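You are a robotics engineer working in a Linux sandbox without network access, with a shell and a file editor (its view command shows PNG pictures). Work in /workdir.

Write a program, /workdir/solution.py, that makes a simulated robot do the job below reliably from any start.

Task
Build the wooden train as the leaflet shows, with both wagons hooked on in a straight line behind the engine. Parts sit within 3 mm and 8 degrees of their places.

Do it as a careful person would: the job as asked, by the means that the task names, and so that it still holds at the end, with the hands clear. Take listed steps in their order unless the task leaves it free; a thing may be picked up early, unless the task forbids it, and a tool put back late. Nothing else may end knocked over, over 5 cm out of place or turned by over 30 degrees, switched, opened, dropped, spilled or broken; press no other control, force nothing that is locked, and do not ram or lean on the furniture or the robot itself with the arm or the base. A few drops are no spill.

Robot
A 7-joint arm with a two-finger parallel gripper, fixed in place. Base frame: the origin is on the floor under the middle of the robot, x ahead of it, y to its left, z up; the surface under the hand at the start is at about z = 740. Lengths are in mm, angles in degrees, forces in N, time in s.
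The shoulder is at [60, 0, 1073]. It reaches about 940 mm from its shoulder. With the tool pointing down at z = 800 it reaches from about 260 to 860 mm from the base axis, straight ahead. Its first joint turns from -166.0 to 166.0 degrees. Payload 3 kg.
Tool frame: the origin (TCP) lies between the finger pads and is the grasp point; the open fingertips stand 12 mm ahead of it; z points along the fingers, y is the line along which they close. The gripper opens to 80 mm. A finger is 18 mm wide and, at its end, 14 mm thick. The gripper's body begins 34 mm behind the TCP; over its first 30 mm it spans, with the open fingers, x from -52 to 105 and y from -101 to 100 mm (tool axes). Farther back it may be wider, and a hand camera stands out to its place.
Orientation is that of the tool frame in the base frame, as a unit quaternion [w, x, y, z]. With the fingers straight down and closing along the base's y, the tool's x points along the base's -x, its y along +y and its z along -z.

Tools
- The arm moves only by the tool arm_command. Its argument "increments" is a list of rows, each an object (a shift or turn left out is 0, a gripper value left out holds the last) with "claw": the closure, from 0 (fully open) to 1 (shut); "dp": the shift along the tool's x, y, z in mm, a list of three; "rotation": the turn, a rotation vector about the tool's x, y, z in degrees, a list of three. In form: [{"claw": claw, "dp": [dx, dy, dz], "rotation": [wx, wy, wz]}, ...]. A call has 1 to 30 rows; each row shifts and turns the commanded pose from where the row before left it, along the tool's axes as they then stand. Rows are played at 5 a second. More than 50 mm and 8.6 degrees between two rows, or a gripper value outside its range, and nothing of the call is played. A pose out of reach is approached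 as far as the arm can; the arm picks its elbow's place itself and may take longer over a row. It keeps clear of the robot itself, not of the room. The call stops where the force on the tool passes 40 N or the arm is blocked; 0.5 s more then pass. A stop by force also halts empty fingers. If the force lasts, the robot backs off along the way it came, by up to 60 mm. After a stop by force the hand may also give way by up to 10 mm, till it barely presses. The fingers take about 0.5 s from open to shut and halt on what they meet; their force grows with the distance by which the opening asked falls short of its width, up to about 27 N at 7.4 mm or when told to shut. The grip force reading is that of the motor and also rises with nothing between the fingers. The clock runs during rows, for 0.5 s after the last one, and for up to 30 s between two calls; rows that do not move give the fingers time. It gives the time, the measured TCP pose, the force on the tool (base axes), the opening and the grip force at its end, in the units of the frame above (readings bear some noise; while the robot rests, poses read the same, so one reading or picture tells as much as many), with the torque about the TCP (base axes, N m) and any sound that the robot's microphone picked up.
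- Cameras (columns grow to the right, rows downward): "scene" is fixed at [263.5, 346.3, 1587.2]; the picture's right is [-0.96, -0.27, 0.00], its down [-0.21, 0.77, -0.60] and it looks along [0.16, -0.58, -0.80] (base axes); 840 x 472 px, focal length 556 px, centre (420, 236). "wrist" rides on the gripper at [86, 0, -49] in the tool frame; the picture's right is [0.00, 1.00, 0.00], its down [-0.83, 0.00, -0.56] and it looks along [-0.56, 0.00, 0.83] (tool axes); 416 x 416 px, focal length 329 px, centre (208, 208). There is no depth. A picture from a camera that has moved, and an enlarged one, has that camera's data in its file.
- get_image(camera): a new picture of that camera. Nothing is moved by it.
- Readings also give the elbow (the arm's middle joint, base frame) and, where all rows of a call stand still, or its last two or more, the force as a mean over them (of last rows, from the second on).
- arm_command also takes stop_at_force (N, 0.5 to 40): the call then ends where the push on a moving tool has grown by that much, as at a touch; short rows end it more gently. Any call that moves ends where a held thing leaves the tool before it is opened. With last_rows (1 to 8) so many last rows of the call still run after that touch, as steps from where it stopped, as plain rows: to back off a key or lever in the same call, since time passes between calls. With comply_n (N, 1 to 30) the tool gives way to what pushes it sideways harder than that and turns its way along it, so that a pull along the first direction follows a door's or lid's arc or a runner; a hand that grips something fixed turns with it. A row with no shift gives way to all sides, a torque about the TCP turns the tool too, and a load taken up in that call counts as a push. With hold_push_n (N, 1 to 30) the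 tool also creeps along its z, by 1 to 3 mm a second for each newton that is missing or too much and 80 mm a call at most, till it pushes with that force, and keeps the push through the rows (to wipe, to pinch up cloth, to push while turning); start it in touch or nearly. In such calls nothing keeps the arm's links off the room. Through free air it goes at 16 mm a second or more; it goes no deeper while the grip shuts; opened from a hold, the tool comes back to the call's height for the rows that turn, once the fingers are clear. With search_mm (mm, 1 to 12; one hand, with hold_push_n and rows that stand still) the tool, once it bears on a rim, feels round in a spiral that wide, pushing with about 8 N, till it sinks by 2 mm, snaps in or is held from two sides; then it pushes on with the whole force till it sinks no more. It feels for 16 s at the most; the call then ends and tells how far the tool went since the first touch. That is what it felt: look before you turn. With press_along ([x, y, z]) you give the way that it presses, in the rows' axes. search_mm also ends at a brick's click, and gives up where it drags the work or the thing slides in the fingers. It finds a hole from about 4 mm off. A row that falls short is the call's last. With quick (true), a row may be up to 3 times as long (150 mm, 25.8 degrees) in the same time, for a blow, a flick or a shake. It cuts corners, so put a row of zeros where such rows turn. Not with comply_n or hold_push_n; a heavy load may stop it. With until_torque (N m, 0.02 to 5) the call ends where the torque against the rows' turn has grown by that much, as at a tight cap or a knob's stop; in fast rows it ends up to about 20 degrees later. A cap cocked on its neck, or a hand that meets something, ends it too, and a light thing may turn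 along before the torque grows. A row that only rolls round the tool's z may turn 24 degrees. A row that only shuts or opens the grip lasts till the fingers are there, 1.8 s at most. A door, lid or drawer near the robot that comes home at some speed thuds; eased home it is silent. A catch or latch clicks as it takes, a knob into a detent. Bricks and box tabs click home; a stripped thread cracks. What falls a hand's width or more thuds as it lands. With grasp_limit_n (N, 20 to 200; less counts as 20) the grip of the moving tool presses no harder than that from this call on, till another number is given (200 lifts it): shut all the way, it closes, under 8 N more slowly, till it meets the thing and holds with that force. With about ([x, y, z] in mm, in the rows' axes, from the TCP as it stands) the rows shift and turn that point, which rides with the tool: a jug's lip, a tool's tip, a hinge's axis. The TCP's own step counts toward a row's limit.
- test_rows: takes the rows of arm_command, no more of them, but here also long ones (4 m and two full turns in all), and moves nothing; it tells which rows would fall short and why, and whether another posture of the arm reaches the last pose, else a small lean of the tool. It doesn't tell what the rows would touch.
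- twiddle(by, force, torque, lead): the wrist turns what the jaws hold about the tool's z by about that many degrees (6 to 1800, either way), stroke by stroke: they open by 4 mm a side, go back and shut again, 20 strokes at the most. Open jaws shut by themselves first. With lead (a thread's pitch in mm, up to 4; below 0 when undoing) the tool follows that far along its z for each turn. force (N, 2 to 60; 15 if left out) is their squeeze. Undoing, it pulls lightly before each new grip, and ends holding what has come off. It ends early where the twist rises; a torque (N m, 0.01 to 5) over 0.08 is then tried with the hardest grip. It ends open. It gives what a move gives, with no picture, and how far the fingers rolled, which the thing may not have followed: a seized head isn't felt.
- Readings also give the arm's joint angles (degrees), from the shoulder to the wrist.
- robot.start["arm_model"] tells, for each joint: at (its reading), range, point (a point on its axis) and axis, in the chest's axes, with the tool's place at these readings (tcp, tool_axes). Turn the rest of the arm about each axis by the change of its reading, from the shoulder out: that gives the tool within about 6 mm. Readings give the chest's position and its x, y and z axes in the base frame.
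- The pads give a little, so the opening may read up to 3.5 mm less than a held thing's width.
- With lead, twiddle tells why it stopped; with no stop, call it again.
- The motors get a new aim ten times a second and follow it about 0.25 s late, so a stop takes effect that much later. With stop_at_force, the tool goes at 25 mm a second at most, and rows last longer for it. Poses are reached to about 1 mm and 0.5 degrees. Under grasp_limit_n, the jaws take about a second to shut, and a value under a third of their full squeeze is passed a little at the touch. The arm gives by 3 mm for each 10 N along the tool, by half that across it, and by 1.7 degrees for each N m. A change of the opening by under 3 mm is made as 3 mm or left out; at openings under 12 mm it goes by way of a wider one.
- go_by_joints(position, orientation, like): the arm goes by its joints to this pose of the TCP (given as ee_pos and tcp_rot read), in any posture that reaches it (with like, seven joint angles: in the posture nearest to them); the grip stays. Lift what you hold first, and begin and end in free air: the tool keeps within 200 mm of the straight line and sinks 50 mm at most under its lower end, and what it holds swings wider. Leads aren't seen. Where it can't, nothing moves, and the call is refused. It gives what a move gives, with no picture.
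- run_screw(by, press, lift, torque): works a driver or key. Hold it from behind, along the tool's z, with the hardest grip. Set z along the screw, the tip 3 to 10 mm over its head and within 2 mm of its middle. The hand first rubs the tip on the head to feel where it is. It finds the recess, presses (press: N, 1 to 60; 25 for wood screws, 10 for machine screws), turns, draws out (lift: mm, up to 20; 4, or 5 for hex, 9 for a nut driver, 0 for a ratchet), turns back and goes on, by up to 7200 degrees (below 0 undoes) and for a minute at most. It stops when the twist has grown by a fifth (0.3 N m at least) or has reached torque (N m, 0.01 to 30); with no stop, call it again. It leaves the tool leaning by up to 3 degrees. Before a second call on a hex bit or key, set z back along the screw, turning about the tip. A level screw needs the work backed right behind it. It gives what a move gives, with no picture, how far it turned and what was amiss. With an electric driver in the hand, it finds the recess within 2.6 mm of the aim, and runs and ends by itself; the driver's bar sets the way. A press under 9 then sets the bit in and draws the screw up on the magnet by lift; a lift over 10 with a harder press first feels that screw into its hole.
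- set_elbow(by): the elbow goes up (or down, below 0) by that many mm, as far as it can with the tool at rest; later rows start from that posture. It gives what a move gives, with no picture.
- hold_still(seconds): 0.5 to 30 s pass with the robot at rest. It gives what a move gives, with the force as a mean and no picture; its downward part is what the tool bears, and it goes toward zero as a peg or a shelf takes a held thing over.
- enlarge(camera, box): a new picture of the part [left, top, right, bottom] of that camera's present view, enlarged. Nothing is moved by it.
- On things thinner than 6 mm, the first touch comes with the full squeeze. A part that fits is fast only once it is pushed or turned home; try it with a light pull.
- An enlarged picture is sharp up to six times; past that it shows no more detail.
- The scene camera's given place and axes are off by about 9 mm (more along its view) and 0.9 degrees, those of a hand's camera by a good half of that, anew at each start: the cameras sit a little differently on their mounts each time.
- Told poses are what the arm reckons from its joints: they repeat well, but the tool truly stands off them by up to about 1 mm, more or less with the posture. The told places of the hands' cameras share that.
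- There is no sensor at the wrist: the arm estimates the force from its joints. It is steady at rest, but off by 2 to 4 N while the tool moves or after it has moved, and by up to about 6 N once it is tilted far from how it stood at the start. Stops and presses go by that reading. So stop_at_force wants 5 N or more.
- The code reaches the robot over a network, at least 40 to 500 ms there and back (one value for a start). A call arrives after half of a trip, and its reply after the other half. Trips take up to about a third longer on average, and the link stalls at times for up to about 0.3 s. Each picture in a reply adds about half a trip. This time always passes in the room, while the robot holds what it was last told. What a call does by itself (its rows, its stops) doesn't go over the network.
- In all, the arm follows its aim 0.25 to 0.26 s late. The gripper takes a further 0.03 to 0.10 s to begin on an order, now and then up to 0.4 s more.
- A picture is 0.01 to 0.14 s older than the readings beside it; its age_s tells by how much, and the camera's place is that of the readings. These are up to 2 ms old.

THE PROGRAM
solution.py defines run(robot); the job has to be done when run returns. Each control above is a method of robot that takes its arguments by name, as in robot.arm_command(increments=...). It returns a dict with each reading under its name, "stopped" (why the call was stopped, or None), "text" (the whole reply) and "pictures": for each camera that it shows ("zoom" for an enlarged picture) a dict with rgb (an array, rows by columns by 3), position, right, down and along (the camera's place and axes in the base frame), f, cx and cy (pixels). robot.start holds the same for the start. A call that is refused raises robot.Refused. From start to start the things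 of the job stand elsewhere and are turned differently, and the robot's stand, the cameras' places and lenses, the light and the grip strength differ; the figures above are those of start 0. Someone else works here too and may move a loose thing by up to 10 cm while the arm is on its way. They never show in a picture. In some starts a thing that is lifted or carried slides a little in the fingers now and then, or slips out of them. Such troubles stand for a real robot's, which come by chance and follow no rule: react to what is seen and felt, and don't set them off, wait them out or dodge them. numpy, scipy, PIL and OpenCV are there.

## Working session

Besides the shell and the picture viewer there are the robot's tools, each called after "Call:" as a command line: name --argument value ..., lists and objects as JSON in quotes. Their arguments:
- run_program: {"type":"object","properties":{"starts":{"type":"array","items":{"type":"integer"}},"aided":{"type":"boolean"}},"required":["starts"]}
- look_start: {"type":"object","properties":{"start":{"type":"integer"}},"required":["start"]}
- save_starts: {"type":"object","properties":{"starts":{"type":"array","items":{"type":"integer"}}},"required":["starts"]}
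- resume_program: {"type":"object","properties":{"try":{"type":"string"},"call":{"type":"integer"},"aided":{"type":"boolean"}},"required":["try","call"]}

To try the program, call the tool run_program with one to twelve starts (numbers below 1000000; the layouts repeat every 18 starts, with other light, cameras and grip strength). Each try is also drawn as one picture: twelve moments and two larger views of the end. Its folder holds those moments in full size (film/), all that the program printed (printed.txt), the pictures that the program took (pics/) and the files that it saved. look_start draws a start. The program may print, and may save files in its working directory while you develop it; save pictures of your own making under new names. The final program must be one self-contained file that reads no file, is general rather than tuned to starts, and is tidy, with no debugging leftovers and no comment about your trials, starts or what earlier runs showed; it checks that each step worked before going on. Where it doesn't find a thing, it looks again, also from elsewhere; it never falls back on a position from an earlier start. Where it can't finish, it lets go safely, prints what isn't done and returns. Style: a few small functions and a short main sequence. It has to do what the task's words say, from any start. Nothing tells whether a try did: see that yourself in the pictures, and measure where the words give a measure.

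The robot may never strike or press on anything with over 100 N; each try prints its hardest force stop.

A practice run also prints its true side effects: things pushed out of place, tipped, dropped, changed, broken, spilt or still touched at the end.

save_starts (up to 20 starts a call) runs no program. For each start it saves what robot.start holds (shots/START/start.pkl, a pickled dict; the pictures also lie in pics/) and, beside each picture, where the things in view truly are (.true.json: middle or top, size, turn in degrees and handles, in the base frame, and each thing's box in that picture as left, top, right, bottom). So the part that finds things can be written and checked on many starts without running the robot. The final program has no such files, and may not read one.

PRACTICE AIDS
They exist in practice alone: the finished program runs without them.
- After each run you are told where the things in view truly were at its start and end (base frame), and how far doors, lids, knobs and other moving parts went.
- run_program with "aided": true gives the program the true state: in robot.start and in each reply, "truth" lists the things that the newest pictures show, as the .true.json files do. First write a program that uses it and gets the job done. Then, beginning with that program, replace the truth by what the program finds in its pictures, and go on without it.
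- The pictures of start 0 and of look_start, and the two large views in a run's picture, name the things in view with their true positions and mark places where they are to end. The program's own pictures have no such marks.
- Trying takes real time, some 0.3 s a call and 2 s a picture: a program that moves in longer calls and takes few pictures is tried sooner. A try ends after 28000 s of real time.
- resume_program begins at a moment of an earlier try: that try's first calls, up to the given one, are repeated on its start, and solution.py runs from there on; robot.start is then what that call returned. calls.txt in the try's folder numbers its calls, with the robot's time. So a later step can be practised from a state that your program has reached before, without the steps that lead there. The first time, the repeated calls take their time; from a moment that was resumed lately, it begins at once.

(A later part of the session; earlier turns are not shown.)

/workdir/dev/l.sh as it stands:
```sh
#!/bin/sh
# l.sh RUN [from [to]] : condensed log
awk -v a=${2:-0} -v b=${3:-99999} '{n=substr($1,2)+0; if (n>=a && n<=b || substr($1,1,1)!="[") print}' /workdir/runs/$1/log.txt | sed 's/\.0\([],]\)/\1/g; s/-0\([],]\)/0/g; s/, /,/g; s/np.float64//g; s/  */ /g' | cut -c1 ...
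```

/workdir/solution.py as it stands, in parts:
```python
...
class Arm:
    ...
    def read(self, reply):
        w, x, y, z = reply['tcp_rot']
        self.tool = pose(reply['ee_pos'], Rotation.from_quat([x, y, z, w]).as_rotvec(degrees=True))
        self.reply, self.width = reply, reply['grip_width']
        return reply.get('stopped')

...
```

Call:
run_program --starts '[78,79,88,89]' --aided true

```text
start 78: the program ran to its end; ended at 495 s after 288 calls; force stops 0; side effects: none; picture: runs/082_start78/film.png
truly, at the start (base frame, mm): toy engine middle [273.0, 596.0, 787.0], turned -24.0 degrees; red boiler block middle [297.0, 826.0, 760.0], turned 71.0 degrees; black chimney middle [380.0, 462.0, 762.0], turned -3.0 degrees; yellow steam dome middle [477.0, 635.0, 757.0], turned 44.0 degrees; yellow cab block middle [98.0, 753.0, 762.0], turned -2.0 degrees; black cab roof middle [111.0, 608.0, 748.0], turned 55.0 degrees; goods wagon middle [641.0, 313.0, 788.0], turned -44.0 degrees; orange long block middle [351.0, 701.0, 751.0], turned 156.0 degrees; white round block middle [480.0, 116.0, 751.0], turned 176.0 degrees; teal long block middle [358.0, 397.0, 751.0], turned 145.0 degrees; yellow round block middle [439.0, 572.0, 751.0], turned -157.0 degrees; green plank middle [172.0, 484.0, 746.0], turned 37.0 degrees; milk wagon middle [580.0, 172.0, 767.0], turned -24.0 degrees; toy milk churn middle [486.0, 520.0, 763.0], turned 168.0 degrees; toy milk churn middle [409.0, 278.0, 763.0], turned -80.0 degrees; toy milk churn middle [234.0, 352.0, 763.0], turned 110.0 degrees
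truly, at the end (base frame, mm): toy engine middle [275.0, 596.0, 787.0], turned -24.0 degrees; red boiler block middle [244.0, 610.0, 790.0], turned -22.0 degrees; black chimney middle [228.0, 616.0, 818.0], turned -9.0 degrees; yellow steam dome middle [260.0, 604.0, 813.0], turned 156.0 degrees; yellow cab block middle [296.0, 587.0, 792.0], turned -25.0 degrees; black cab roof middle [296.0, 587.0, 821.0], turned -25.0 degrees; goods wagon middle [641.0, 313.0, 788.0], turned -44.0 degrees; orange long block middle [351.0, 701.0, 751.0], turned 156.0 degrees; white round block middle [480.0, 116.0, 751.0], turned 176.0 degrees; teal long block middle [358.0, 397.0, 751.0], turned 145.0 degrees; yellow round block middle [439.0, 572.0, 751.0], turned -157.0 degrees; green plank middle [172.0, 484.0, 746.0], turned 37.0 degrees; milk wagon middle [580.0, 172.0, 767.0], turned -24.0 degrees; toy milk churn middle [486.0, 520.0, 763.0], turned 168.0 degrees; toy milk churn middle [409.0, 278.0, 763.0], turned -80.0 degrees; toy milk churn middle [234.0, 352.0, 763.0], turned 110.0 degrees
Trouble: the chimney is not in its seat.
The dome leans by 7.5 degrees.
The dome leans by 5.5 degrees.
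The chimney leans by 7.5 degrees.
The dome leans by 5.9 degrees.
The chimney leans by 2.8 degrees.
The train is built.
done 5 real 435 cpu 75 ['chimney gone', 'd!', 'dok', 'c!', 'dok', 'cok']
[] c3 d6

start 79: the program ran to its end; ended at 498 s after 293 calls; force stops 0; side effects: none; picture: runs/082_start79/film.png
truly, at the start (base frame, mm): toy engine middle [502.0, 416.0, 787.0], turned -33.0 degrees; red boiler block middle [272.0, 483.0, 760.0], turned 3.0 degrees; black chimney middle [262.0, 289.0, 762.0], turned 51.0 degrees; yellow steam dome middle [420.0, 682.0, 757.0], turned -56.0 degrees; yellow cab block middle [471.0, 303.0, 762.0], turned 106.0 degrees; black cab roof middle [310.0, 228.0, 748.0], turned -132.0 degrees; goods wagon middle [918.0, 123.0, 788.0], turned -53.0 degrees; orange long block middle [477.0, 186.0, 751.0], turned 105.0 degrees; white round block middle [615.0, 260.0, 751.0], turned 12.0 degrees; teal long block middle [570.0, 208.0, 751.0], turned -29.0 degrees; yellow round block middle [661.0, -126.0, 751.0], turned 162.0 degrees; green plank middle [156.0, 409.0, 746.0], turned 102.0 degrees; milk wagon middle [766.0, 12.0, 767.0], turned -35.0 degrees; toy milk churn middle [507.0, 67.0, 763.0], turned -70.0 degrees; toy milk churn middle [377.0, 290.0, 763.0], turned 95.0 degrees; toy milk churn middle [557.0, 131.0, 763.0], turned 110.0 degrees
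truly, at the end (base frame, mm): toy engine middle [504.0, 413.0, 787.0], turned -37.0 degrees; red boiler block middle [477.0, 433.0, 790.0], turned -38.0 degrees; black chimney middle [463.0, 444.0, 818.0], turned 39.0 degrees; yellow steam dome middle [490.0, 423.0, 813.0], turned -64.0 degrees; yellow cab block middle [522.0, 400.0, 792.0], turned 143.0 degrees; black cab roof middle [522.0, 400.0, 821.0], turned -37.0 degrees; goods wagon middle [918.0, 123.0, 788.0], turned -53.0 degrees; orange long block middle [477.0, 186.0, 751.0], turned 105.0 degrees; white round block middle [615.0, 260.0, 751.0], turned 12.0 degrees; teal long block middle [570.0, 208.0, 751.0], turned -29.0 degrees; yellow round block middle [661.0, -126.0, 751.0], turned 162.0 degrees; green plank middle [156.0, 409.0, 746.0], turned 102.0 degrees; milk wagon middle [766.0, 12.0, 767.0], turned -35.0 degrees; toy milk churn middle [507.0, 67.0, 763.0], turned -70.0 degrees; toy milk churn middle [377.0, 290.0, 763.0], turned 95.0 degrees; toy milk churn middle [557.0, 131.0, 763.0], turned 110.0 degrees
The dome leans by 8.8 degrees.
The dome leans by 4.5 degrees.
The chimney leans by 7.7 degrees.
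The dome leans by 4.1 degrees.
The chimney leans by 3.0 degrees.
The train is built.
done 5 real 426 cpu 60 ['d!', 'dok', 'c!', 'dok', 'cok']
[] c3 d4

start 88: the program ran to its end; ended at 474 s after 245 calls; force stops 0; side effects: none; picture: runs/082_start88/film.png
truly, at the start (base frame, mm): toy engine middle [460.0, 377.0, 787.0], turned -51.0 degrees; red boiler block middle [502.0, 555.0, 760.0], turned -113.0 degrees; black chimney middle [310.0, 233.0, 762.0], turned -79.0 degrees; yellow steam dome middle [565.0, 226.0, 757.0], turned 144.0 degrees; yellow cab block middle [571.0, 404.0, 762.0], turned 157.0 degrees; black cab roof middle [411.0, 223.0, 748.0], turned 54.0 degrees; goods wagon middle [877.0, 58.0, 788.0], turned -7.0 degrees; orange long block middle [341.0, 312.0, 751.0], turned -20.0 degrees; white round block middle [504.0, 195.0, 751.0], turned 34.0 degrees; teal long block middle [585.0, 144.0, 751.0], turned 87.0 degrees; yellow round block middle [728.0, 301.0, 751.0], turned -173.0 degrees; green plank middle [176.0, 455.0, 746.0], turned 48.0 degrees; milk wagon middle [699.0, -61.0, 767.0], turned -47.0 degrees; toy milk churn middle [685.0, 96.0, 763.0], turned 66.0 degrees; toy milk churn middle [758.0, 201.0, 763.0], turned -28.0 degrees; toy milk churn middle [645.0, -132.0, 763.0], turned -136.0 degrees
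truly, at the end (base frame, mm): toy engine middle [462.0, 376.0, 787.0], turned -51.0 degrees; red boiler block middle [441.0, 402.0, 790.0], turned -49.0 degrees; black chimney middle [429.0, 415.0, 818.0], turned -67.0 degrees; yellow steam dome middle [452.0, 388.0, 813.0], turned 171.0 degrees; yellow cab block middle [477.0, 358.0, 792.0], turned 129.0 degrees; black cab roof middle [477.0, 358.0, 821.0], turned 129.0 degrees; goods wagon middle [877.0, 58.0, 788.0], turned -7.0 degrees; orange long block middle [341.0, 312.0, 751.0], turned -20.0 degrees; white round block middle [504.0, 195.0, 751.0], turned 34.0 degrees; teal long block middle [585.0, 144.0, 751.0], turned 87.0 degrees; yellow round block middle [728.0, 301.0, 751.0], turned -173.0 degrees; green plank middle [176.0, 455.0, 746.0], turned 48.0 degrees; milk wagon middle [699.0, -61.0, 767.0], turned -47.0 degrees; toy milk churn middle [685.0, 96.0, 763.0], turned 66.0 degrees; toy milk churn middle [758.0, 201.0, 763.0], turned -28.0 degrees; toy milk churn middle [645.0, -132.0, 763.0], turned -136.0 degrees
The dome leans by 9.0 degrees.
The dome leans by 5.9 degrees.
The chimney leans by 7.8 degrees.
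The dome leans by 5.3 degrees.
The chimney leans by 1.9 degrees.
The train is built.
done 5 real 417 cpu 83 ['d!', 'dok', 'c!', 'dok', 'cok']
[] c2 d5

start 89: the program ran to its end; ended at 565 s after 313 calls; force stops 0; side effects: none; picture: runs/082_start89/film.png
truly, at the start (base frame, mm): toy engine middle [479.0, 431.0, 787.0], turned -50.0 degrees; red boiler block middle [579.0, 611.0, 760.0], turned 23.0 degrees; black chimney middle [521.0, 546.0, 762.0], turned -143.0 degrees; yellow steam dome middle [416.0, 376.0, 757.0], turned 142.0 degrees; yellow cab block middle [257.0, 664.0, 762.0], turned 107.0 degrees; black cab roof middle [289.0, 371.0, 748.0], turned -47.0 degrees; goods wagon middle [917.0, 145.0, 788.0], turned -53.0 degrees; orange long block middle [610.0, 367.0, 751.0], turned 87.0 degrees; white round block middle [414.0, 293.0, 751.0], turned -1.0 degrees; teal long block middle [573.0, 28.0, 751.0], turned -61.0 degrees; yellow round block middle [576.0, 448.0, 751.0], turned 59.0 degrees; green plank middle [313.0, 460.0, 746.0], turned -42.0 degrees; milk wagon middle [699.0, 67.0, 767.0], turned -25.0 degrees; toy milk churn middle [710.0, -88.0, 763.0], turned 75.0 degrees; toy milk churn middle [467.0, 255.0, 763.0], turned 57.0 degrees; toy milk churn middle [727.0, 370.0, 763.0], turned 53.0 degrees
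truly, at the end (base frame, mm): toy engine middle [477.0, 433.0, 787.0], turned -50.0 degrees; red boiler block middle [456.0, 459.0, 790.0], turned 132.0 degrees; black chimney middle [445.0, 472.0, 818.0], turned -138.0 degrees; yellow steam dome middle [468.0, 446.0, 813.0], turned -117.0 degrees; yellow cab block middle [491.0, 415.0, 792.0], turned -50.0 degrees; black cab roof middle [492.0, 416.0, 821.0], turned -51.0 degrees; goods wagon middle [917.0, 145.0, 788.0], turned -53.0 degrees; orange long block middle [610.0, 367.0, 751.0], turned 87.0 degrees; white round block middle [414.0, 293.0, 751.0], turned -1.0 degrees; teal long block middle [573.0, 28.0, 751.0], turned -61.0 degrees; yellow round block middle [576.0, 448.0, 751.0], turned 59.0 degrees; green plank middle [313.0, 460.0, 746.0], turned -42.0 degrees; milk wagon middle [699.0, 67.0, 767.0], turned -25.0 degrees; toy milk churn middle [710.0, -88.0, 763.0], turned 75.0 degrees; toy milk churn middle [467.0, 255.0, 763.0], turned 57.0 degrees; toy milk churn middle [727.0, 370.0, 763.0], turned 53.0 degrees
Trouble: the arm stopped: stopped in row 5: the held thing left the tool; the commanded pose is now the measured one.
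Trouble: the arm stopped: stopped in row 3: the held thing left the tool; the commanded pose is now the measured one.
The dome leans by 8.3 degrees.
The dome leans by 4.6 degrees.
The chimney leans by 7.2 degrees.
The dome leans by 4.9 degrees.
The chimney leans by 2.7 degrees.
The train is built.
done 5 real 471 cpu 72 ['1:the arm stopped: stopped in row 5: the held thing ', '1:the arm stopped: stopped in row 3: the held thing ', 'd!', 'dok', 'c!', 'dok', 'cok']
[] c3 d5
```

```bash
cd /workdir; for s in 78 79 88 89; do echo == $s; W=165 dev/l.sh 082_start$s | grep "nestle\|lowered.*\(chimney\|dome\)\|SOUND\|ASTRAY\|MOVE [34]"; done
```

```text
== 78
[90 t149] MOVE 3 chimney seat cost 2 grip [0,0,37] 24 p13 a0 from [55,563,777,-10,0,0 to [75,640,832,-10,0,0
[106 t177] nestle chimney err [0.4,-0.3,-1.9,-0.1,-0.1,0 F [0.2,-0.8,5.5] None
[107 t177] lowered True chimney [-1.5,-0.2,-0.5,0.1,8,0]
[119 t202] MOVE 4 dome seat cost 36 grip [0,0,26] 22 p13 a0 from [57,760,766,-12,0,0 to [72,635,822,84,0,0
[134 t233] SOUND heard: thud
[134 t235] nestle dome err [-0.1,0.1,-2.4,0.1,0.3,-0.1] F [1.9,-2.8,5.6] None
[135 t235] lowered True dome [0,0.5,-0.1,8.1,0.4,0.1]
[145 t257] ASTRAY chimney False
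[159 t294] MOVE 3 chimney PARK cost 69 grip [-5,0,42] 24 p13 a0 from [91,607,757,91,1,-47] to [87,642,782,120,-18,31]
[176 t323] lowered True chimney [-0.2,-1,-0.3,-0.1,0.2,0.3]
[179 t326] MOVE 3 chimney seat cost 21 grip [0,0,50] 24 p13 a0 from [87,641,790,-14,0,0 to [75,640,845,-9,0 0
[195 t352] nestle chimney err [0,-0.4,-0.9,0,0.1,-0.2] F [1,-0.4,-0.9] None
[196 t352] lowered True chimney [-1.2,-0.5,-1.2,0.1,8.1,0.3]
== 79
[108 t193] lowered True chimney [0.3,0.4,-0.8,-0.1,-0.1,0]
[129 t225] MOVE 3 chimney seat cost 2 grip [0,0,37] 24 p13 a0 from [57,475,777,0 0,0 to [48,601,833,5,0,0
[144 t252] nestle chimney err [-0.2,0.2,-1,-0.2,-0.1,0 F [-1,-1.5,3.1] None
[145 t252] lowered True chimney [-0.6,0.2,-1,0.1,7.8,0
[157 t278] MOVE 4 dome seat cost 42 grip [0,0,26] 22 p13 a0 from [62,773,766,88,0,0] to [45,604,822,98,0,0
[172 t311] nestle dome err [0,0 -3,0,-0.1,0 F [-1.3,-1.3,4.9] None
[173 t311] lowered True dome [-0.6,-0.2,0.9,-8.1,0 0]
== 88
[90 t174] MOVE 3 chimney seat cost 8 grip [0,0,37] 24 p13 a0 from [43,343,777,-12,0,0 to [48,556,833,-9,0 0
[106 t205] nestle chimney err [0,-0.3,-1.2,-0.1,0.1,0.1] F [-0.6,-0.8,6.8] None
[107 t205] lowered True chimney [-1.1,-0.9,-0.9,0.1,8.1,-0.1]
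[118 t231] MOVE 4 dome seat cost 35 grip [0,0,26] 22 p13 a0 from [24,555,766,80,0,0] to [45,552,822,85,0,0]
[133 t267] nestle dome err [0.3,-0.7,-3,0 0,0.1] F [-1,-1.6,7.4] None
[134 t267] lowered True dome [-1.1,-1.5,0.9,-8,-0.1,-0.1]
== 89
[145 t293] MOVE 3 chimney seat cost 2 grip [0,0,50] 24 p13 a0 from [50,718,790,-19,0,0 to [51,611,846,-12,0 0
[165 t323] nestle chimney err [0.1,0.2,-1.5,-0.3,0,0] F [1.8,-1.6,3.5] None
[166 t323] lowered True chimney [1.1,-0.1,-1,0.2,-8,-0.1]
[176 t343] MOVE 4 dome seat cost 61 grip [0,0,26] 22 p13 a0 from [46,519,766,-16,12,-3] to [48,604,822,82,2,12]
[191 t379] nestle dome err [0.1,-0.6,-2.5,-0.2,0.1,0 F [-0.5,-1.7,5.5] None
[192 t379] lowered True dome [-0.1,-2.1,0.3,-7.8,0 0
```

```bash
cd /workdir && wc -l src/*.py && cat dev/build.sh && dev/build.sh final && awk 'length>100' solution.py | head && python -m pyflakes solution.py 2>&1 | head; wc solution.py
```

```text
    33 src/00_head.py
   151 src/10_geometry.py
   198 src/20_parts.py
    25 src/25_steps.py
   227 src/30_vision.py
   349 src/35_find.py
   156 src/40_arm.py
   465 src/50_plan.py
   340 src/60_eyes.py
   261 src/70_job.py
  2205 total
#!/bin/sh
# dev/build.sh [final]
cd /workdir
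if [ "$1" = final ]; then cat src/*.py > solution.py; else cat src/*.py dev/tail.py > solution.py; fi
python3 -m py_compile solution.py
python3.13: No module named pyflakes
  2205  13242 105478 solution.py
```

```bash
cd /workdir && cat src/70_job.py
```

```text
# ---------------------------------------------------------------- the job

def approach(hand, mark, place, wary):
    """Bring the tool to place(), which follows the mark as it is measured in each new picture."""
    views = []
    for _ in range(4):
        views.append(hand.look())
        if mark and hand.sight(mark, hand.arm.tool) > 0.25:
            before = mark.pose
            hand.locate(mark, views[:1] + views[1:][-1:])
            if max(differ(before, mark.pose)) > 8:
                raise Trouble(f'the {mark.name} has moved')
        elif mark:
            hand.glimpse(mark, views[-1])
        if wary and len(views) == 1:
            hand.watch(views[0])
        hand.arm.catch_up(views[-1].tool)
        distance, angle = differ(hand.arm.aim, place())
        if distance < 2 and angle < 1.5:
            break
        hand.close_in(place())
    return place()


def descend(arm, above, depth):
    """Go straight down from a pose close by, till a touch; returns the way that was left."""
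    arm.follow([above] + line(above, raised(above, -depth), 4), stop_at_force=7)
    return arm.aim[2, 3] - above[2, 3] + depth


def reach(hand, move, wary, beyond=0):
    """Bring the fingers down to a thing, and on by `beyond` or till they touch it."""
    thing, grasp = move.thing, move.grasp
    thing.pose = move.start
    over = bounds(*thing.body)[0, 1, 2] - (thing.pose @ grasp.tool)[2, 3] + 24

    def place():
        return raised(thing.pose @ grasp.tool, over)

    grasp.cost += 10
    hand.arm.jaws(grasp.opening)
    hand.travel(raised(place(), 55))
    if descend(hand.arm, approach(hand, thing, place, wary), over + beyond) > beyond + 2.5:
        raise Trouble(f'the fingers met something on their way down to the {thing.name}')


def pick(hand, move, wary):
    thing = move.thing
    reach(hand, move, wary)
    out = unit(UP + (thing.kind.rest(thing.pose) == 0) * thing.pose[:3, 2])
    hand.take(thing, move.grasp)
    hand.check(hand.arm.move(shift(*45 * out) @ hand.arm.aim, 20, rest=1))
    hand.look()
    move.grasp.cost -= 10 * (not hand.unsure)


def drag(hand, move, wary):
    """Press lightly on a thing, and slide it to where the fingers get round it."""
    reach(hand, move, wary, 5)
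    hand.layout.lose(move.thing)
    hand.check(hand.arm.rub(move.goal[:3, 3] - move.start[:3, 3], 5))


def nestle(hand, engine, goal, points):
    """Ease a part into the round boiler, and press it on lightly in the lean that it rests in.

    Let go upright, it would topple against the wall of its hole, and could spring out.
    """
    seat = pose(goal[:3, 3], (0, 0, heading(engine.pose)))

    def way(lean, heights):
        return [raised(leaned(seat, lean * ramp(z, 10, 0)) @ inv(seat) @ goal, z) for z in heights]

    lean = min(8, -8, key=lambda lean: hand.held.grasp.bother(*way(lean, [0]), points, LEEWAY))
    for force, heights in ((7, (20, 20, *np.arange(17, 4, -1.5))), (15, np.arange(3.7, -2.5, -1))):
        if hand.arm.follow([T @ inv(hand.hold) for T in way(lean, heights)], stop_at_force=force):
            break


def lower(hand, mark, goal, entry, press, wary):
    """Put the held thing down at goal(), from `entry` above it; True if it got there."""
    above = approach(hand, mark, lambda: raised(goal(), entry + 6) @ inv(hand.hold), wary)
    points = cloud(hand.layout.bodies())
    if mark and (hand.unsure or np.isinf(hand.held.grasp.bother(goal(), points, LEEWAY))):
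        raise Trouble(f'the {hand.held.name} has slid too far in the fingers')
    if mark and any(hand.held.kind.rocks):
        nestle(hand, mark, goal(), points)
    else:
        descend(hand.arm, above, entry + 6 + press)
    hand.look()
    foot = EYE if hand.held.kind.turn == 360 else (0, 0, 0)
    return apply(hand.held.pose, foot)[2] - apply(goal(), foot)[2] < 2.5


def release(hand, rise):
    hand.let_go()
    hand.check(hand.arm.move(raised(hand.arm.aim, rise), 25, rest=1))


def park(hand, goal, wary):
    thing = hand.held
    hand.travel(raised(goal, 60) @ inv(hand.hold))
    if not (lower(hand, None, lambda: goal, 14, 3, wary) or hand.unsure):
        raise Trouble(f'the {thing.name} met something on its way down to the table')
    release(hand, 80)
    hand.locate(thing, [hand.look()])


def insert(hand, carrier, goal, wary):
    """Bring the held thing into its seat on a vehicle, and let go."""
    thing, (_, _, place, entry) = hand.held, STEPS[hand.layout.todo[0]]
    seat = inv(carrier.pose) @ goal
    press = 0.5 if thing.kind.turn < 360 and abs(place[0]) > 50 else 4
    for attempt in range(3):
        hand.travel(hand.vantage(carrier, raised(carrier.pose @ seat, entry + 6) @ inv(hand.hold)))
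        hand.layout.doubt(carrier)
        if lower(hand, carrier, lambda: carrier.pose @ seat, entry, press, wary and not attempt):
            return release(hand, entry + 55)
        gap = thing.pose[2, 3] - goal[2, 3]
        hand.check(hand.arm.move(raised(hand.arm.aim, entry + 25 - gap), 3, rest=1))
    raise Trouble(f'the {thing.name} does not go into its seat')


def mount(hand, goal, wary):
    layout, thing, step = hand.layout, hand.held, hand.layout.todo[0]
    carrier, = layout.named(STEPS[step][1])
    insert(hand, carrier, goal, wary)
    view = hand.look()
    if thing.kind.turn == 360:
        hand.locate(thing, [view])
        if not hooked(thing, layout.seat(step), [view], layout.bodies(thing)):
            raise Trouble(f'the {thing.name} is not hooked on')
        return layout.attach(step, thing, carrier)
    layout.attach(step, thing, carrier)
    hand.locate(carrier, [view])
    if not any(thing.kind.rocks) and hand.in_order(carrier, view):
        layout.unchecked.remove(carrier)


def advance(hand, wary):
    """Put the next part on the train, or move one that is in the way."""
    layout = hand.layout
    if hand.held:
        move, final = layout.parking(hand.held), False
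        if not move.thing:
            raise Trouble(f'no place to put the {hand.held.name} down')
    else:
        move, final = layout.next_move()
        if not move.grasp:
            hand.locate(move.thing, hand.close_up(move.thing, move.thing.pose[:3, 3]))
            raise Trouble(f'no way to move the {move.thing.name}')
        if not move.grasp.width:
            return drag(hand, move, wary)
        pick(hand, move, wary)
    (mount if final else park)(hand, move.goal, wary)
    if not layout.todo:
        layout.doubt(*[thing for thing in layout.things if thing.load])


def straddle(hand, part, seat):
    """Bring the open fingers to both sides of a seated part's top, with the camera on it."""
    hand.arm.jaws(50)
    poses = [seat @ pose((0, 0, ROCKERS[part.name][0]), (0, 0, azimuth)) @ spin(y=180 + tilt)
             for azimuth, tilt in ((180, 12), (180, 24), (0, 24), (180, 0), (0, 12), (0, 0))]
    T = next((T for T in poses if hand.fits(T, 4) and hand.fits(raised(T, 45), 4)), None)
    if T is None:
        raise NoWay(f'no way to the {part.name}')
    hand.travel(raised(T, 45))
    hand.check(hand.arm.move(T, 10, rest=1))


def nudge(hand, part, seat, blockers):
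    """If a part leans too far, push it upright a hair at a time. True if it was touched."""
    arm, start = hand.arm, hand.arm.aim
    lean, T = hand.lean(part, seat, blockers)
    print(f'The {part.name} leans by {abs(lean):.1f} degrees.')
    if abs(lean) < 6.5:
        return False
    side = np.sign(lean) * seat[:3, 1]
    leaning, upright = (arm.width / 2 - ((apply(P, part.shape.skin) - start[:3, 3]) @ side).max()
                        for P in (T, seat))
    for way in np.arange(leaning - 1.5, upright + 2, 0.3):
        hand.check(arm.move(shift(*-way * side) @ start, 3, rest=1))
        if np.sign(lean) * hand.lean(part, seat, blockers)[0] < ROCKERS[part.name][1]:
            break
    hand.check(arm.move(start, 2, rest=8))
    return True


def straighten(hand):
    """Right the first of the dome and the chimney that leans too far; False if neither does."""
    engine, = hand.layout.named('engine')
    seats = {part.name: (part, seat, others) for part, seat, others in hand.seats(engine)}
    for part, seat, others in map(seats.get, ROCKERS):
        straddle(hand, part, seat)
        touched = nudge(hand, part, seat, others)
        hand.check(hand.arm.move(raised(hand.arm.aim, 45), 10, rest=1))
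        if touched:
            hand.layout.doubt(engine)
            return True
    return False


def recover(hand):
    """Get clear after a trouble, and see where things are now."""
    tool, held = hand.arm.tool, hand.held
    hand.rise(110)
    if hand.dropped:
        held.pose, held.perched = tool @ hand.hold, True
        hand.let_go()
        hand.layout.lose(held)
    if not hand.held:
        hand.arm.jaws(80)
    hand.review(np.r_[tool[:2, 3], TABLE])


def finish(hand):
    """Raise the hand from the finished train, and say how that stands."""
    hand.rise(150)
    kinks = ', '.join(STEPS[step][0] for step in hand.layout.kinks())
    print(f'Not done: not in line: {kinks}.' if kinks else 'The train is built.')


def give_up(hand):
    """Put down what is held, and say what is not done."""
    for _ in range(3):
        with suppress(Trouble):
            hand.rise(110)
            if hand.held:
                recover(hand) if hand.dropped else advance(hand, False)
    left = ', '.join(STEPS[step][0] for step in hand.layout.todo)
    print(f'Not done: {left or "the last check"}.')


def run(robot):
    hand, troubles, troubled, wary = Hand(robot), [], False, True
    for _ in range(150):
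        layout = hand.layout
        try:
            if layout.area is None:
                hand.survey(45 + 15 * min(len(troubles), 2))
            elif troubled or layout.lacking and not hand.held:
                recover(hand)
            elif layout.unchecked and not hand.held:
                hand.inspect(layout.unchecked[0])
            elif layout.todo:
                step = layout.todo[0]
                advance(hand, wary)
                wary = wary or step in layout.placed
            elif not straighten(hand):
                return finish(hand)
            troubled = False
        except Trouble as trouble:
            print(f'Trouble: {trouble}.')
            troubles.append((str(trouble), len(layout.placed)))
            troubled, wary = True, False
            if len(troubles) > 30 or troubles.count(troubles[-1]) > 5:
                break
    give_up(hand)
```

```bash
cd /workdir && cat > /tmp/unused.py <<'EOF'
import ast,re,sys
s=open('solution.py').read()
t=ast.parse(s)
names=set()
for n in ast.walk(t):
    if isinstance(n,(ast.FunctionDef,ast.ClassDef)): names.add(n.name)
for n in t.body:
    if isinstance(n,ast.Assign):
        for x in ast.walk(n):
            if isinstance(x,ast.Name) and isinstance(x.ctx,ast.Store): names.add(x.id)
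    if isinstance(n,(ast.Import,ast.ImportFrom)):
        for a in n.names: names.add((a.asname or a.name).split('.')[0])
for n in sorted(names):
    if len(re.findall(r'\b'+re.escape(n)+r'\b',s))<2: print('unused',n)
# unused args/locals
for f in ast.walk(t):
    if isinstance(f,ast.FunctionDef):
        loads={x.id for x in ast.walk(f) if isinstance(x,ast.Name) and isinstance(x.ctx,ast.Load)}
        st={x.id for x in ast.walk(f) if isinstance(x,ast.Name) and isinstance(x.ctx,ast.Store)}|{a.arg for a in f.args.args}
        u=st-loads-{'_','self'}
        if u: print(f.name,u)
EOF
python /tmp/unused.py; cat dev/tail.py; cat dev/s.sh; cat dev/l.sh
```

```text
unused run


# ======== dev tail
import pickle as _pk, time as _tm, traceback as _tb, sys as _sys
_LOG=open('log.txt','w'); _H=[None]; _N=[0]; _CALLS=[0]; _STORE=[]
def _log(*a):
    h=_H[0]; _LOG.write(f"[{_CALLS[0]} t{h.arm.reply['t'] if h else 0:.0f}] "+' '.join(str(x) for x in a)+'\n'); _LOG.flush()
def _f(T,d=1): return np.round(twist(T),d).tolist()
def _wrap(owner,name,after=None,before=None):
    g=globals(); old=getattr(owner,name) if owner else g[name]
    def new(*a,**k):
        c=before(*a,**k) if before else None
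        r=old(*a,**k)
        if after: after(r,c,*a,**k)
        return r
    setattr(owner,name,new) if owner else g.__setitem__(name,new)
class _Rob:
    def __init__(s,r): s.r=r; s.start=r.start; s.Refused=r.Refused; s.truth=None
    def __getattr__(s,n):
        f=getattr(s.r,n)
        def g(**k):
            _CALLS[0]+=1; r=f(**k)
            if 'truth' in r: s.truth=r['truth']
            if r.get('stopped') and 'as was asked' not in r['stopped']: _log('STOPPED',n,r['stopped'],r.get('force'),r.get('grip_width'))
            for l in r['text'].split('\n'):
                if 'sound' in l or 'heard' in l: _log('SOUND',l)
            return r
        return g
_fits=[]; _ovs=[]
_wrap(None,'fit',lambda r,c,*a,**k:_fits.append(r))
_wrap(None,'overlap',lambda r,c,*a,**k:_ovs.append(r[0]))
_wrap(None,'find',lambda r,c,t,vs,*a,**k:_log('  find',t.name,len(vs),[(round(float(s),2),*np.round(T[:3,3]).astype(int).tolist(),round(heading(T)),t.kind.rest(T)) for s,T in r[:3]]))
_wrap(Layout,'lose',lambda r,c,l,t:_log('  LOST',t.name))
def _looked(v,c,h,*a):
    _N[0]+=1
    _STORE.append(dict(n=_N[0],call=_CALLS[0],rgb=cv2.imencode('.png',np.asarray(a[0]['rgb']))[1],cam={k:x for k,x in a[0].items() if k!='rgb'},width=a[1],done=len(h.layout.placed),
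        things=[(t.name,t.pose,[(p.name,s) for p,s in t.load]) for t in h.layout.things],held=h.held and h.held.name,hold=h.hold if h.held else None,missing=[t.name for t in h.layout.missing],D=h.correction,tint=h.tint,mount=h.mount,fix=[T for _,T in h.layout.fixtures],truth=h.arm.robot.truth))
_wrap(Hand,'view',None,lambda h,*a:_looked(None,None,h,*a))
_wrap(Hand,'view',lambda v,c,h,*a:setattr(v,'n',_N[0]))
_wrap(Hand,'measure_hold',lambda r,c,h,v:_log(f'  hold v{_N[0]}',_f(inv(h.anchor)@h.hold),'SLID '+str(_f(inv(c)@h.anchor)) if c is not h.anchor else '',f'sup {max(f[1] for f in _fits):.2f}/{_fits[0][1]:.2f} n {len(_fits)} sh {_fits[0][2]:.2f} w {h.arm.width}' if _fits else 'hidden'),lambda h,v:(_fits.clear(),h.anchor)[1])
_wrap(Hand,'locate',lambda r,c,h,t,vs:_log(f'  locate {t.name} v{[v.n for v in vs]}',_f(inv(c)@t.pose),'sup/ov',sorted({(round(float(f[1]),2),round(float(o),2)) for f,o in zip(_fits,_ovs)},key=lambda x:-sum(x))[:2],f'sh {_fits[0][2]:.2f}' if _fits else ''),lambda h,t,vs:(_fits.clear(),_ovs.clear(),t.pose)[2])
_wrap(Hand,'calibrate',lambda r,c,h,*a:_log('calibrated',len(r),_f(h.correction,2)))
_wrap(Hand,'survey',lambda r,c,h,*a:_log('surveyed',[(t.name,*np.round(t.pose[:2,3]).astype(int).tolist()) for t in h.layout.things]))
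_wrap(None,'hooked',lambda r,c,*a:_log('  hooked',r,[round(float(f[1]),2) for f in _fits[-2:]]))
_wrap(Hand,'glimpse',lambda r,c,h,t,v:_log('  glimpse',t.name,v.n,_f(inv(c)@t.pose),round(float(_fits[-1][1]),2),round(_fits[-1][2],2)),lambda h,t,v:t.pose)
_wrap(Layout,'next_move',lambda r,c,l:r[0].grasp and _log('MOVE',l.todo[0],r[0].thing.name,'seat' if r[1] else 'PARK' if r[0].grasp.width else 'DRAG',f'cost {r[0].cost:.0f}','grip',np.round(r[0].grasp.tool[:3,3]).tolist(),round(r[0].grasp.width),f'p{r[0].grasp.play} a{r[0].grasp.aside:.0f}','from',hand_terms(r[0].start@r[0].grasp.tool).round().tolist(),'to',hand_terms(r[0].goal@r[0].grasp.tool).round().tolist()))
_wrap(Arm,'move',lambda r,c,arm,T,*a,**k:_log('  move',_f(inv(c)@T),'err',_f(inv(T)@arm.tool),'F',arm.reply['force'],k.get('stop_at_force','')),lambda arm,*a,**k:arm.aim)
_wrap(None,'descend',lambda r,c,arm,T,d:_log('  descend',round(d,1),f'TOUCH {r:.1f}' if r>0.01 else '','fix',_f(inv(c)@T),'err',_f(inv(raised(T,-d))@arm.tool),'F',arm.reply['force']),lambda arm,*a:arm.aim)
_wrap(None,'nestle',lambda r,c,h,e,g,p:_log('  nestle',h.held.name,'err',_f(inv(h.arm.aim)@h.arm.tool),'F',h.arm.reply['force'],h.arm.reply.get('stopped') and 'STOP'))
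_wrap(None,'lower',lambda r,c,h,m,g,*a:_log('  lowered',r,h.held.name,_f(inv(g())@h.held.pose)))
_prs=[]
_wrap(None,'at_home',lambda r,c,p,*a:r is not None and _prs.append(f'{p.name[:6]} {r:.2f}'))
_wrap(None,'whereabouts',lambda r,c,p,seat,*a:r is seat or (_TR.append(f'{p.name} {"gone" if r is None else "perched"}'),_log('ASTRAY',p.name,r is not None and _f(inv(seat)@r))))
_wrap(Hand,'in_order',lambda r,c,h,t,v:_log('  load',v.n,', '.join(_prs)),lambda *a:_prs.clear())
_wrap(Hand,'inspect',lambda r,c,h,t:_log('  inspected',_N[0],', '.join(_prs)),lambda *a:_prs.clear())
_wrap(None,'reconcile',lambda r,c,*a:_log('  reconcile',round(r[2],2)))
_wrap(None,'strangers',lambda r,c,*a:r and _log('  strangers',np.round(r).tolist()))
_wrap(Hand,'inspect',lambda r,c,h,t:len(h.layout.placed)<16 or h.layout.unchecked or _log('FINAL',[_f(inv(a.pose@shift(154))@b.pose) for a,b in zip(*[[h.layout.named(n)[0] for n in ns] for ns in (('engine','goods wagon'),('goods wagon','milk wagon'))])]))
_wrap(Layout,'parking',lambda r,c,l,t,*a:r.thing and _log('  parking',r.thing.name,round(r.cost),_f(r.goal)))
_wrap(Hand,'close_in',lambda r,c,h,T:_log('  close',_f(inv(c)@T),'err',_f(inv(T)@h.arm.tool)),lambda h,T:h.arm.aim)
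_wrap(Arm,'jaws',lambda r,c,arm,o,**k:_log('  jaws',o,arm.width,arm.reply['grip_force']))
_wrap(Hand,'travel',lambda r,c,h,T:_log('  travel',hand_terms(T).round().tolist(),'err',_f(inv(T)@h.arm.tool),'j',h.arm.reply['joint angles']))
_wrap(Hand,'__init__',lambda r,c,h,*a:_H.__setitem__(0,h))
_TR=[]
_wrap(Trouble,'__init__',lambda r,c,e,*a:(_TR.append(f'{len(_H[0].layout.placed)}:'+a[0][:50]),_log('TROUBLE',*a,f'v{_N[0]}',[round(float(f[1]),2) for f in _fits[-2:]],np.round(_ovs[-2:],2).tolist())))
_run=run
def run(robot):
    t=_tm.time(); c=_tm.process_time()
    try: _run(_Rob(robot))
    except Exception: _log(_tb.format_exc()); print('CRASH',_tb.format_exc()[-300:])
    _log('END',len(_H[0].layout.placed),f'real {_tm.time()-t:.0f} cpu {_tm.process_time()-c:.0f}'); print('done',len(_H[0].layout.placed),f'real {_tm.time()-t:.0f} cpu {_tm.process_time()-c:.0f}',_TR[:8])
    _pk.dump(_STORE,open('views.pkl','wb'))
def _tru():
    tr={t['name']:t for t in _H[0].arm.robot.truth or []}
    return ' '.join(f"{k}{tr[n]['tilt'] if abs(tr[n]['centre'][2]-z)<2 else 'POP'}" for n,k,z in (('black chimney','c',818),('yellow steam dome','d',813)) if n in tr)
_Z=[]
_wrap(Arm,'enlargement',lambda r,c,arm,b:_Z.append(dict(call=_CALLS[0],rgb=cv2.imencode('.jpg',np.asarray(r['rgb']),[1,97])[1],cam={k:x for k,x in r.items() if k!='rgb'},tool=arm.tool,width=arm.width,truth=arm.robot.truth,D=_H[0].correction,E=_H[0].layout.named('engine')[0].pose)))
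_wrap(Hand,'lean',lambda r,c,h,p,seat,b:_log(f'  lean z{len(_Z)} {p.name} {r[0]:.1f} d {apply(inv(seat)@r[1],(0,0,14))[1]:.2f} y {apply(inv(seat),h.arm.tool[:3,3])[1]:.1f} s {max(f[1] for f in _fits):.2f}',[round(-twist(inv(seat)@f[0])[3],1) for f in _fits],_tru()),lambda *a:_fits.clear())
_wrap(None,'nudge',lambda r,c,h,p,*a:(_log('NUDGE',p.name,r,_tru()),_TR.append(f'{p.name[0]}{"!" if r else "ok"}')))
_run2=run
def run(robot):
    _run2(robot); _pk.dump(_Z,open('zooms.pkl','wb')); print(_TR[8:],_tru())
#!/bin/sh
# s.sh RUN... : events only
for r in "$@"; do echo "== $r"; W=${W:-150} /workdir/dev/l.sh $r | grep -E "TROUBLE|ASTRAY|FINAL|SOUND|STOPPED|PARK|DRAG|LOST|lowered False|CRASH|Error|SLID" | grep -v "STOPPED arm_command the push\|grew by"; done
#!/bin/sh
# l.sh RUN [from [to]] : condensed log
awk -v a=${2:-0} -v b=${3:-99999} '{n=substr($1,2)+0; if (n>=a && n<=b || substr($1,1,1)!="[") print}' /workdir/runs/$1/log.txt | sed 's/\.0\([],]\)/\1/g; s/-0\([],]\)/0/g; s/, /,/g; s/np.float64//g; s/  */ /g' | cut -c1-${W:-170}
```

```bash
cd /workdir && cat src/00_head.py src/25_steps.py src/40_arm.py
```

```text
"""Builds the wooden train of the leaflet.

Every part is a small geometric model that is found by its colour and then fitted to the edges
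in the wrist camera's pictures. Grasps are planned against those models, the part's seat in the
fingers and its place on the train are measured before each insertion, and each step is looked
at before the next begins. Lengths are in mm, angles in degrees, poses are 4x4 matrices.
"""
from collections import namedtuple
from contextlib import suppress
from functools import lru_cache
from itertools import chain, islice, product

import cv2
import numpy as np
from numpy.linalg import inv, norm
from scipy.optimize import least_squares
from scipy.spatial import ConvexHull, cKDTree
from scipy.spatial.transform import Rotation

TABLE = 740.0
SHOULDER = np.array([60.0, 0.0, 1073.0])
UP = np.array([0.0, 0.0, 1.0])
COLOURS = ('table', 'red', 'orange', 'wood', 'yellow', 'green', 'teal', 'blue', 'white', 'black')


class Trouble(Exception):
    """A step that did not work out."""


class NoWay(Trouble):
    """A pose that the hand cannot get to."""




# The leaflet's steps: part, the vehicle that takes it, its seat there, and how far it slides on.
STEPS = (
    ('boiler', 'engine', (-19.5, 0, 30), 20.3),
    ('cab', 'engine', (37, 0, 30), 53.2),
    ('roof', 'engine', (37, 0, 74), 9.2),
    ('chimney', 'engine', (-36.5, 0, 56), 14),
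    ('dome', 'engine', (-2.5, 0, 56), 14),
    ('goods wagon', 'engine', (154, 0, 0), 14.5),
    ('orange block', 'goods wagon', (-18.5, 0, 30), 55),
    ('white ring', 'goods wagon', (37, 0, 30), 55),
    ('yellow ring', 'goods wagon', (-37, 0, 52), 33),
    ('teal block', 'goods wagon', (18.5, 0, 52), 33),
    ('plank', 'goods wagon', (0, 0, 74), 11),
    ('milk wagon', 'goods wagon', (154, 0, 0), 14.5),
    ('churn', 'milk wagon', (-37, 0, 30), 12),
    ('churn', 'milk wagon', (0, 0, 30), 12),
    ('churn', 'milk wagon', (37, 0, 30), 12),
    ('lamp', 'milk wagon', (77, 0, 18.5), 18),
)

# The parts that rock on the round boiler: the height at which a finger pushes them upright, and
# the lean at which the push ends.
ROCKERS = {'dome': (32, 5.0), 'chimney': (48, -2.0)}


# ---------------------------------------------------------------- the arm

FLANGE, LINK = 207.0, 88.0  # from the TCP back to the last joint, and from there to the wrist
ROW = 49.5, 8.5  # the most that one row may shift and turn
LEEWAY = 3.0  # how far a move under way may pass the limits that a plan has to keep


def polar(point):
    """Azimuth and distance of a point about the arm's first joint."""
    x, y = point[:2] - SHOULDER[:2]
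    return np.degrees(np.arctan2(y, x)), np.hypot(x, y)


def hand_pose(azimuth, radius, z, roll=0.0, lean_out=0.0, lean_aside=0.0):
    """A tool pose in polar terms. At roll 0 the camera is on the side of the base."""
    leaning = pose((radius, 0, z), (lean_aside, -lean_out, 0))
    return shift(*SHOULDER[:2]) @ spin(z=azimuth) @ leaning @ spin(z=roll) @ spin(y=180)


def hand_terms(T):
    """The inverse of hand_pose."""
    azimuth, radius = polar(T[:3, 3])
    local = spin(z=-azimuth) @ T @ spin(y=180)
    axis = np.cross((0, 0, 1), local[:3, 2])
    lean = unit(axis) * np.degrees(np.arctan2(norm(axis), local[2, 2]))
    roll = wrap(heading(spin(*-lean) @ local) - 45) + 45
    return np.array([azimuth, radius, T[2, 3], roll, -lean[1], lean[0]])


def posture(T):
    """Joint angles with the elbow on top, and the wrist's place as seen from the shoulder."""
    x, y, z = T[:3, :3].T
    flange = wrist = T[:3, 3] - FLANGE * z - SHOULDER
    upper, lower = 326.6, 392.8
    for _ in range(4):
        span, out = norm(wrist), unit(wrist * (1, 1, 0))
        rise = np.arcsin(wrist[2] / span)
        beta, gamma = (np.arccos(np.clip((a * a + span ** 2 - b * b) / (2 * a * span), -1, 1))
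                       for a, b in ((upper, lower), (lower, upper)))
        pitch = rise - gamma - np.radians(12.1)
        forearm = np.cos(pitch) * out + np.sin(pitch) * UP
        under, left = np.sin(pitch) * out - np.cos(pitch) * UP, np.array([-out[1], out[0], 0])
        way = -1 if z @ under < -abs(z @ left) else 1
        swivel = np.arctan2(way * z @ left, max(way * z @ under, 0.2 - abs(z @ left)))
        hinge = np.cos(swivel) * left - np.sin(swivel) * under
        turn = np.arctan2(-hinge @ x, hinge @ y)
        wrist = flange + LINK * (np.cos(turn) * x + np.sin(turn) * y)
    joints = np.degrees([np.arctan2(wrist[1], wrist[0]), -rise - beta, 0, beta + gamma, swivel,
                         way * np.arccos(forearm @ z), -turn]) + (0, 75.4, 0, 26.7, 0, 0, 0)
    joints[6] = wrap(joints[6] + 45) - 45
    return joints, wrist


def strain(T, leeway=0.0):
    """0 for an easy pose, rising toward the arm's limits, infinite beyond them."""
    joints, wrist = posture(T)
    span, roll, swivel = norm(wrist), abs(joints[6] + 45), abs(joints[4])
    if max(span - 718, joints[3] - 169, (swivel - 85) / 5, -20 - joints[5], roll - 158,
           (between(T[:3, 2], -UP) - 63.5) / 2) > leeway:
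        return np.inf
    return sum(max(0, excess) for excess in (span - 685, joints[3] - 160, (swivel - 45) / 2,
                                             -joints[5], (roll - 120) / 5))


def paced(route, length, angle, speed):
    """Poses of route(0..1), one a row, with a soft start and end; speed is in mm a row."""
    rows = max(length / speed, angle / min(7.5, speed / 3), 1)
    start = np.arange(1, int(min(2, rows / 2)) + 1)
    steps = np.r_[start, np.full(int(np.ceil(rows)) - len(start), len(start) + 1), start[::-1]]
    return [route(s) for s in np.cumsum(steps) / steps.sum()]


def line(a, b, speed=40):
    way, turn = np.split(twist(inv(a) @ b), 2)
    return paced(lambda s: a @ pose(s * way, s * turn), norm(way), norm(turn), speed)


def arc(a, b, speed=40):
    """Like line, but round the base, so that the wrist's roll stays within its range."""
    start, end = hand_terms(a), hand_terms(b)
    for terms, last_joint in ((start, posture(a)[0][6]), (end, posture(b)[0][6])):
        terms[3] = wrap(terms[3] + last_joint) - last_joint
    step = end - start
    length = norm([np.radians(step[0]) * max(start[1], start[1] + step[1]), step[1], step[2]])
    angle = norm([abs(step[0] + step[3]) + 0.3 * abs(step[0]), *step[4:]])
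    return paced(lambda s: hand_pose(*(start + s * step)), length, 1.1 * angle, speed)


class Arm:
    """The robot's controls, in terms of tool poses; `aim` is the commanded pose."""

    def __init__(self, robot):
        self.robot, self.opening, self.adrift = robot, 80.0, False
        self.read(robot.start)
        self.aim = self.tool

    def read(self, reply):
        w, x, y, z = reply['tcp_rot']
        self.tool = pose(reply['ee_pos'], Rotation.from_quat([x, y, z, w]).as_rotvec(degrees=True))
        self.reply, self.width = reply, reply['grip_width']
        return reply.get('stopped')

    def follow(self, poses, rest=0, **options):
        """Play the poses; returns why the arm stopped early, if it did."""
        poses = [T for a, b in zip([self.aim] + poses, poses)
                 for T in ([b] if np.all(np.less(differ(a, b), ROW)) else line(a, b))]
        pairs = list(zip([self.aim] + poses, poses))
        steps = [twist(inv(a) @ b) for a, b in pairs]
        rows = [{'dp': s[:3].tolist(), 'rotation': s[3:].tolist()} for s in steps] + [{}] * rest
        self.aim = poses[-1]
        for chunk in np.array_split(rows, -(-len(rows) // 30)):
            stopped = self.read(self.robot.arm_command(increments=list(chunk), **options))
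            if stopped:
                way = [T for a, b in pairs for T in line(a, b, 0.3)]
                self.aim, self.adrift = min(way, key=lambda T: sum(differ(T, self.tool))), True
                return stopped
        return None

    def catch_up(self, T):
        """Reckon from the pose T at which the tool rests, if that is not where it was sent."""
        if differ(self.aim, T)[0] > 1.6:
            self.aim, self.adrift = T, True

    def move(self, T, speed=40, rest=0, **options):
        return self.follow(line(self.aim, T, speed), rest, **options)

    def rub(self, way, force):
        """Go that way in touch with something, and keep pressing on it."""
        poses = [self.aim] * 3 + line(self.aim, shift(*way) @ self.aim, 4)
        stopped = self.follow(poses, hold_push_n=force)
        self.aim, self.adrift = self.tool, True
        return stopped

    def jump(self, T):
        """Go to a pose in free air by the joints, ending with the elbow on top."""
        x, y, z, w = Rotation.from_matrix(T[:3, :3]).as_quat().tolist()
        try:
            stopped = self.read(self.robot.go_by_joints(
                position=T[:3, 3].tolist(), orientation=[w, x, y, z], like=posture(T)[0].tolist()))
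        except self.robot.Refused:
            return self.follow(arc(self.aim, T), rest=1)
        self.aim, self.adrift = self.tool if stopped else T, bool(stopped)
        return stopped

    def jaws(self, opening):
        self.opening = float(np.clip(opening, 0, 80))
        if self.read(self.robot.arm_command(increments=[{'claw': 1 - self.opening / 80}])):
            self.aim, self.adrift = self.tool, True

    def picture(self):
        return self.robot.get_image(camera='wrist')['pictures']['wrist']

    def enlargement(self, box):
        return self.robot.enlarge(camera='wrist', box=box)['pictures']['zoom']
```

```bash
cd /workdir && dev/build.sh && cp -r src dev/src_7
```

```text
(no output)
```

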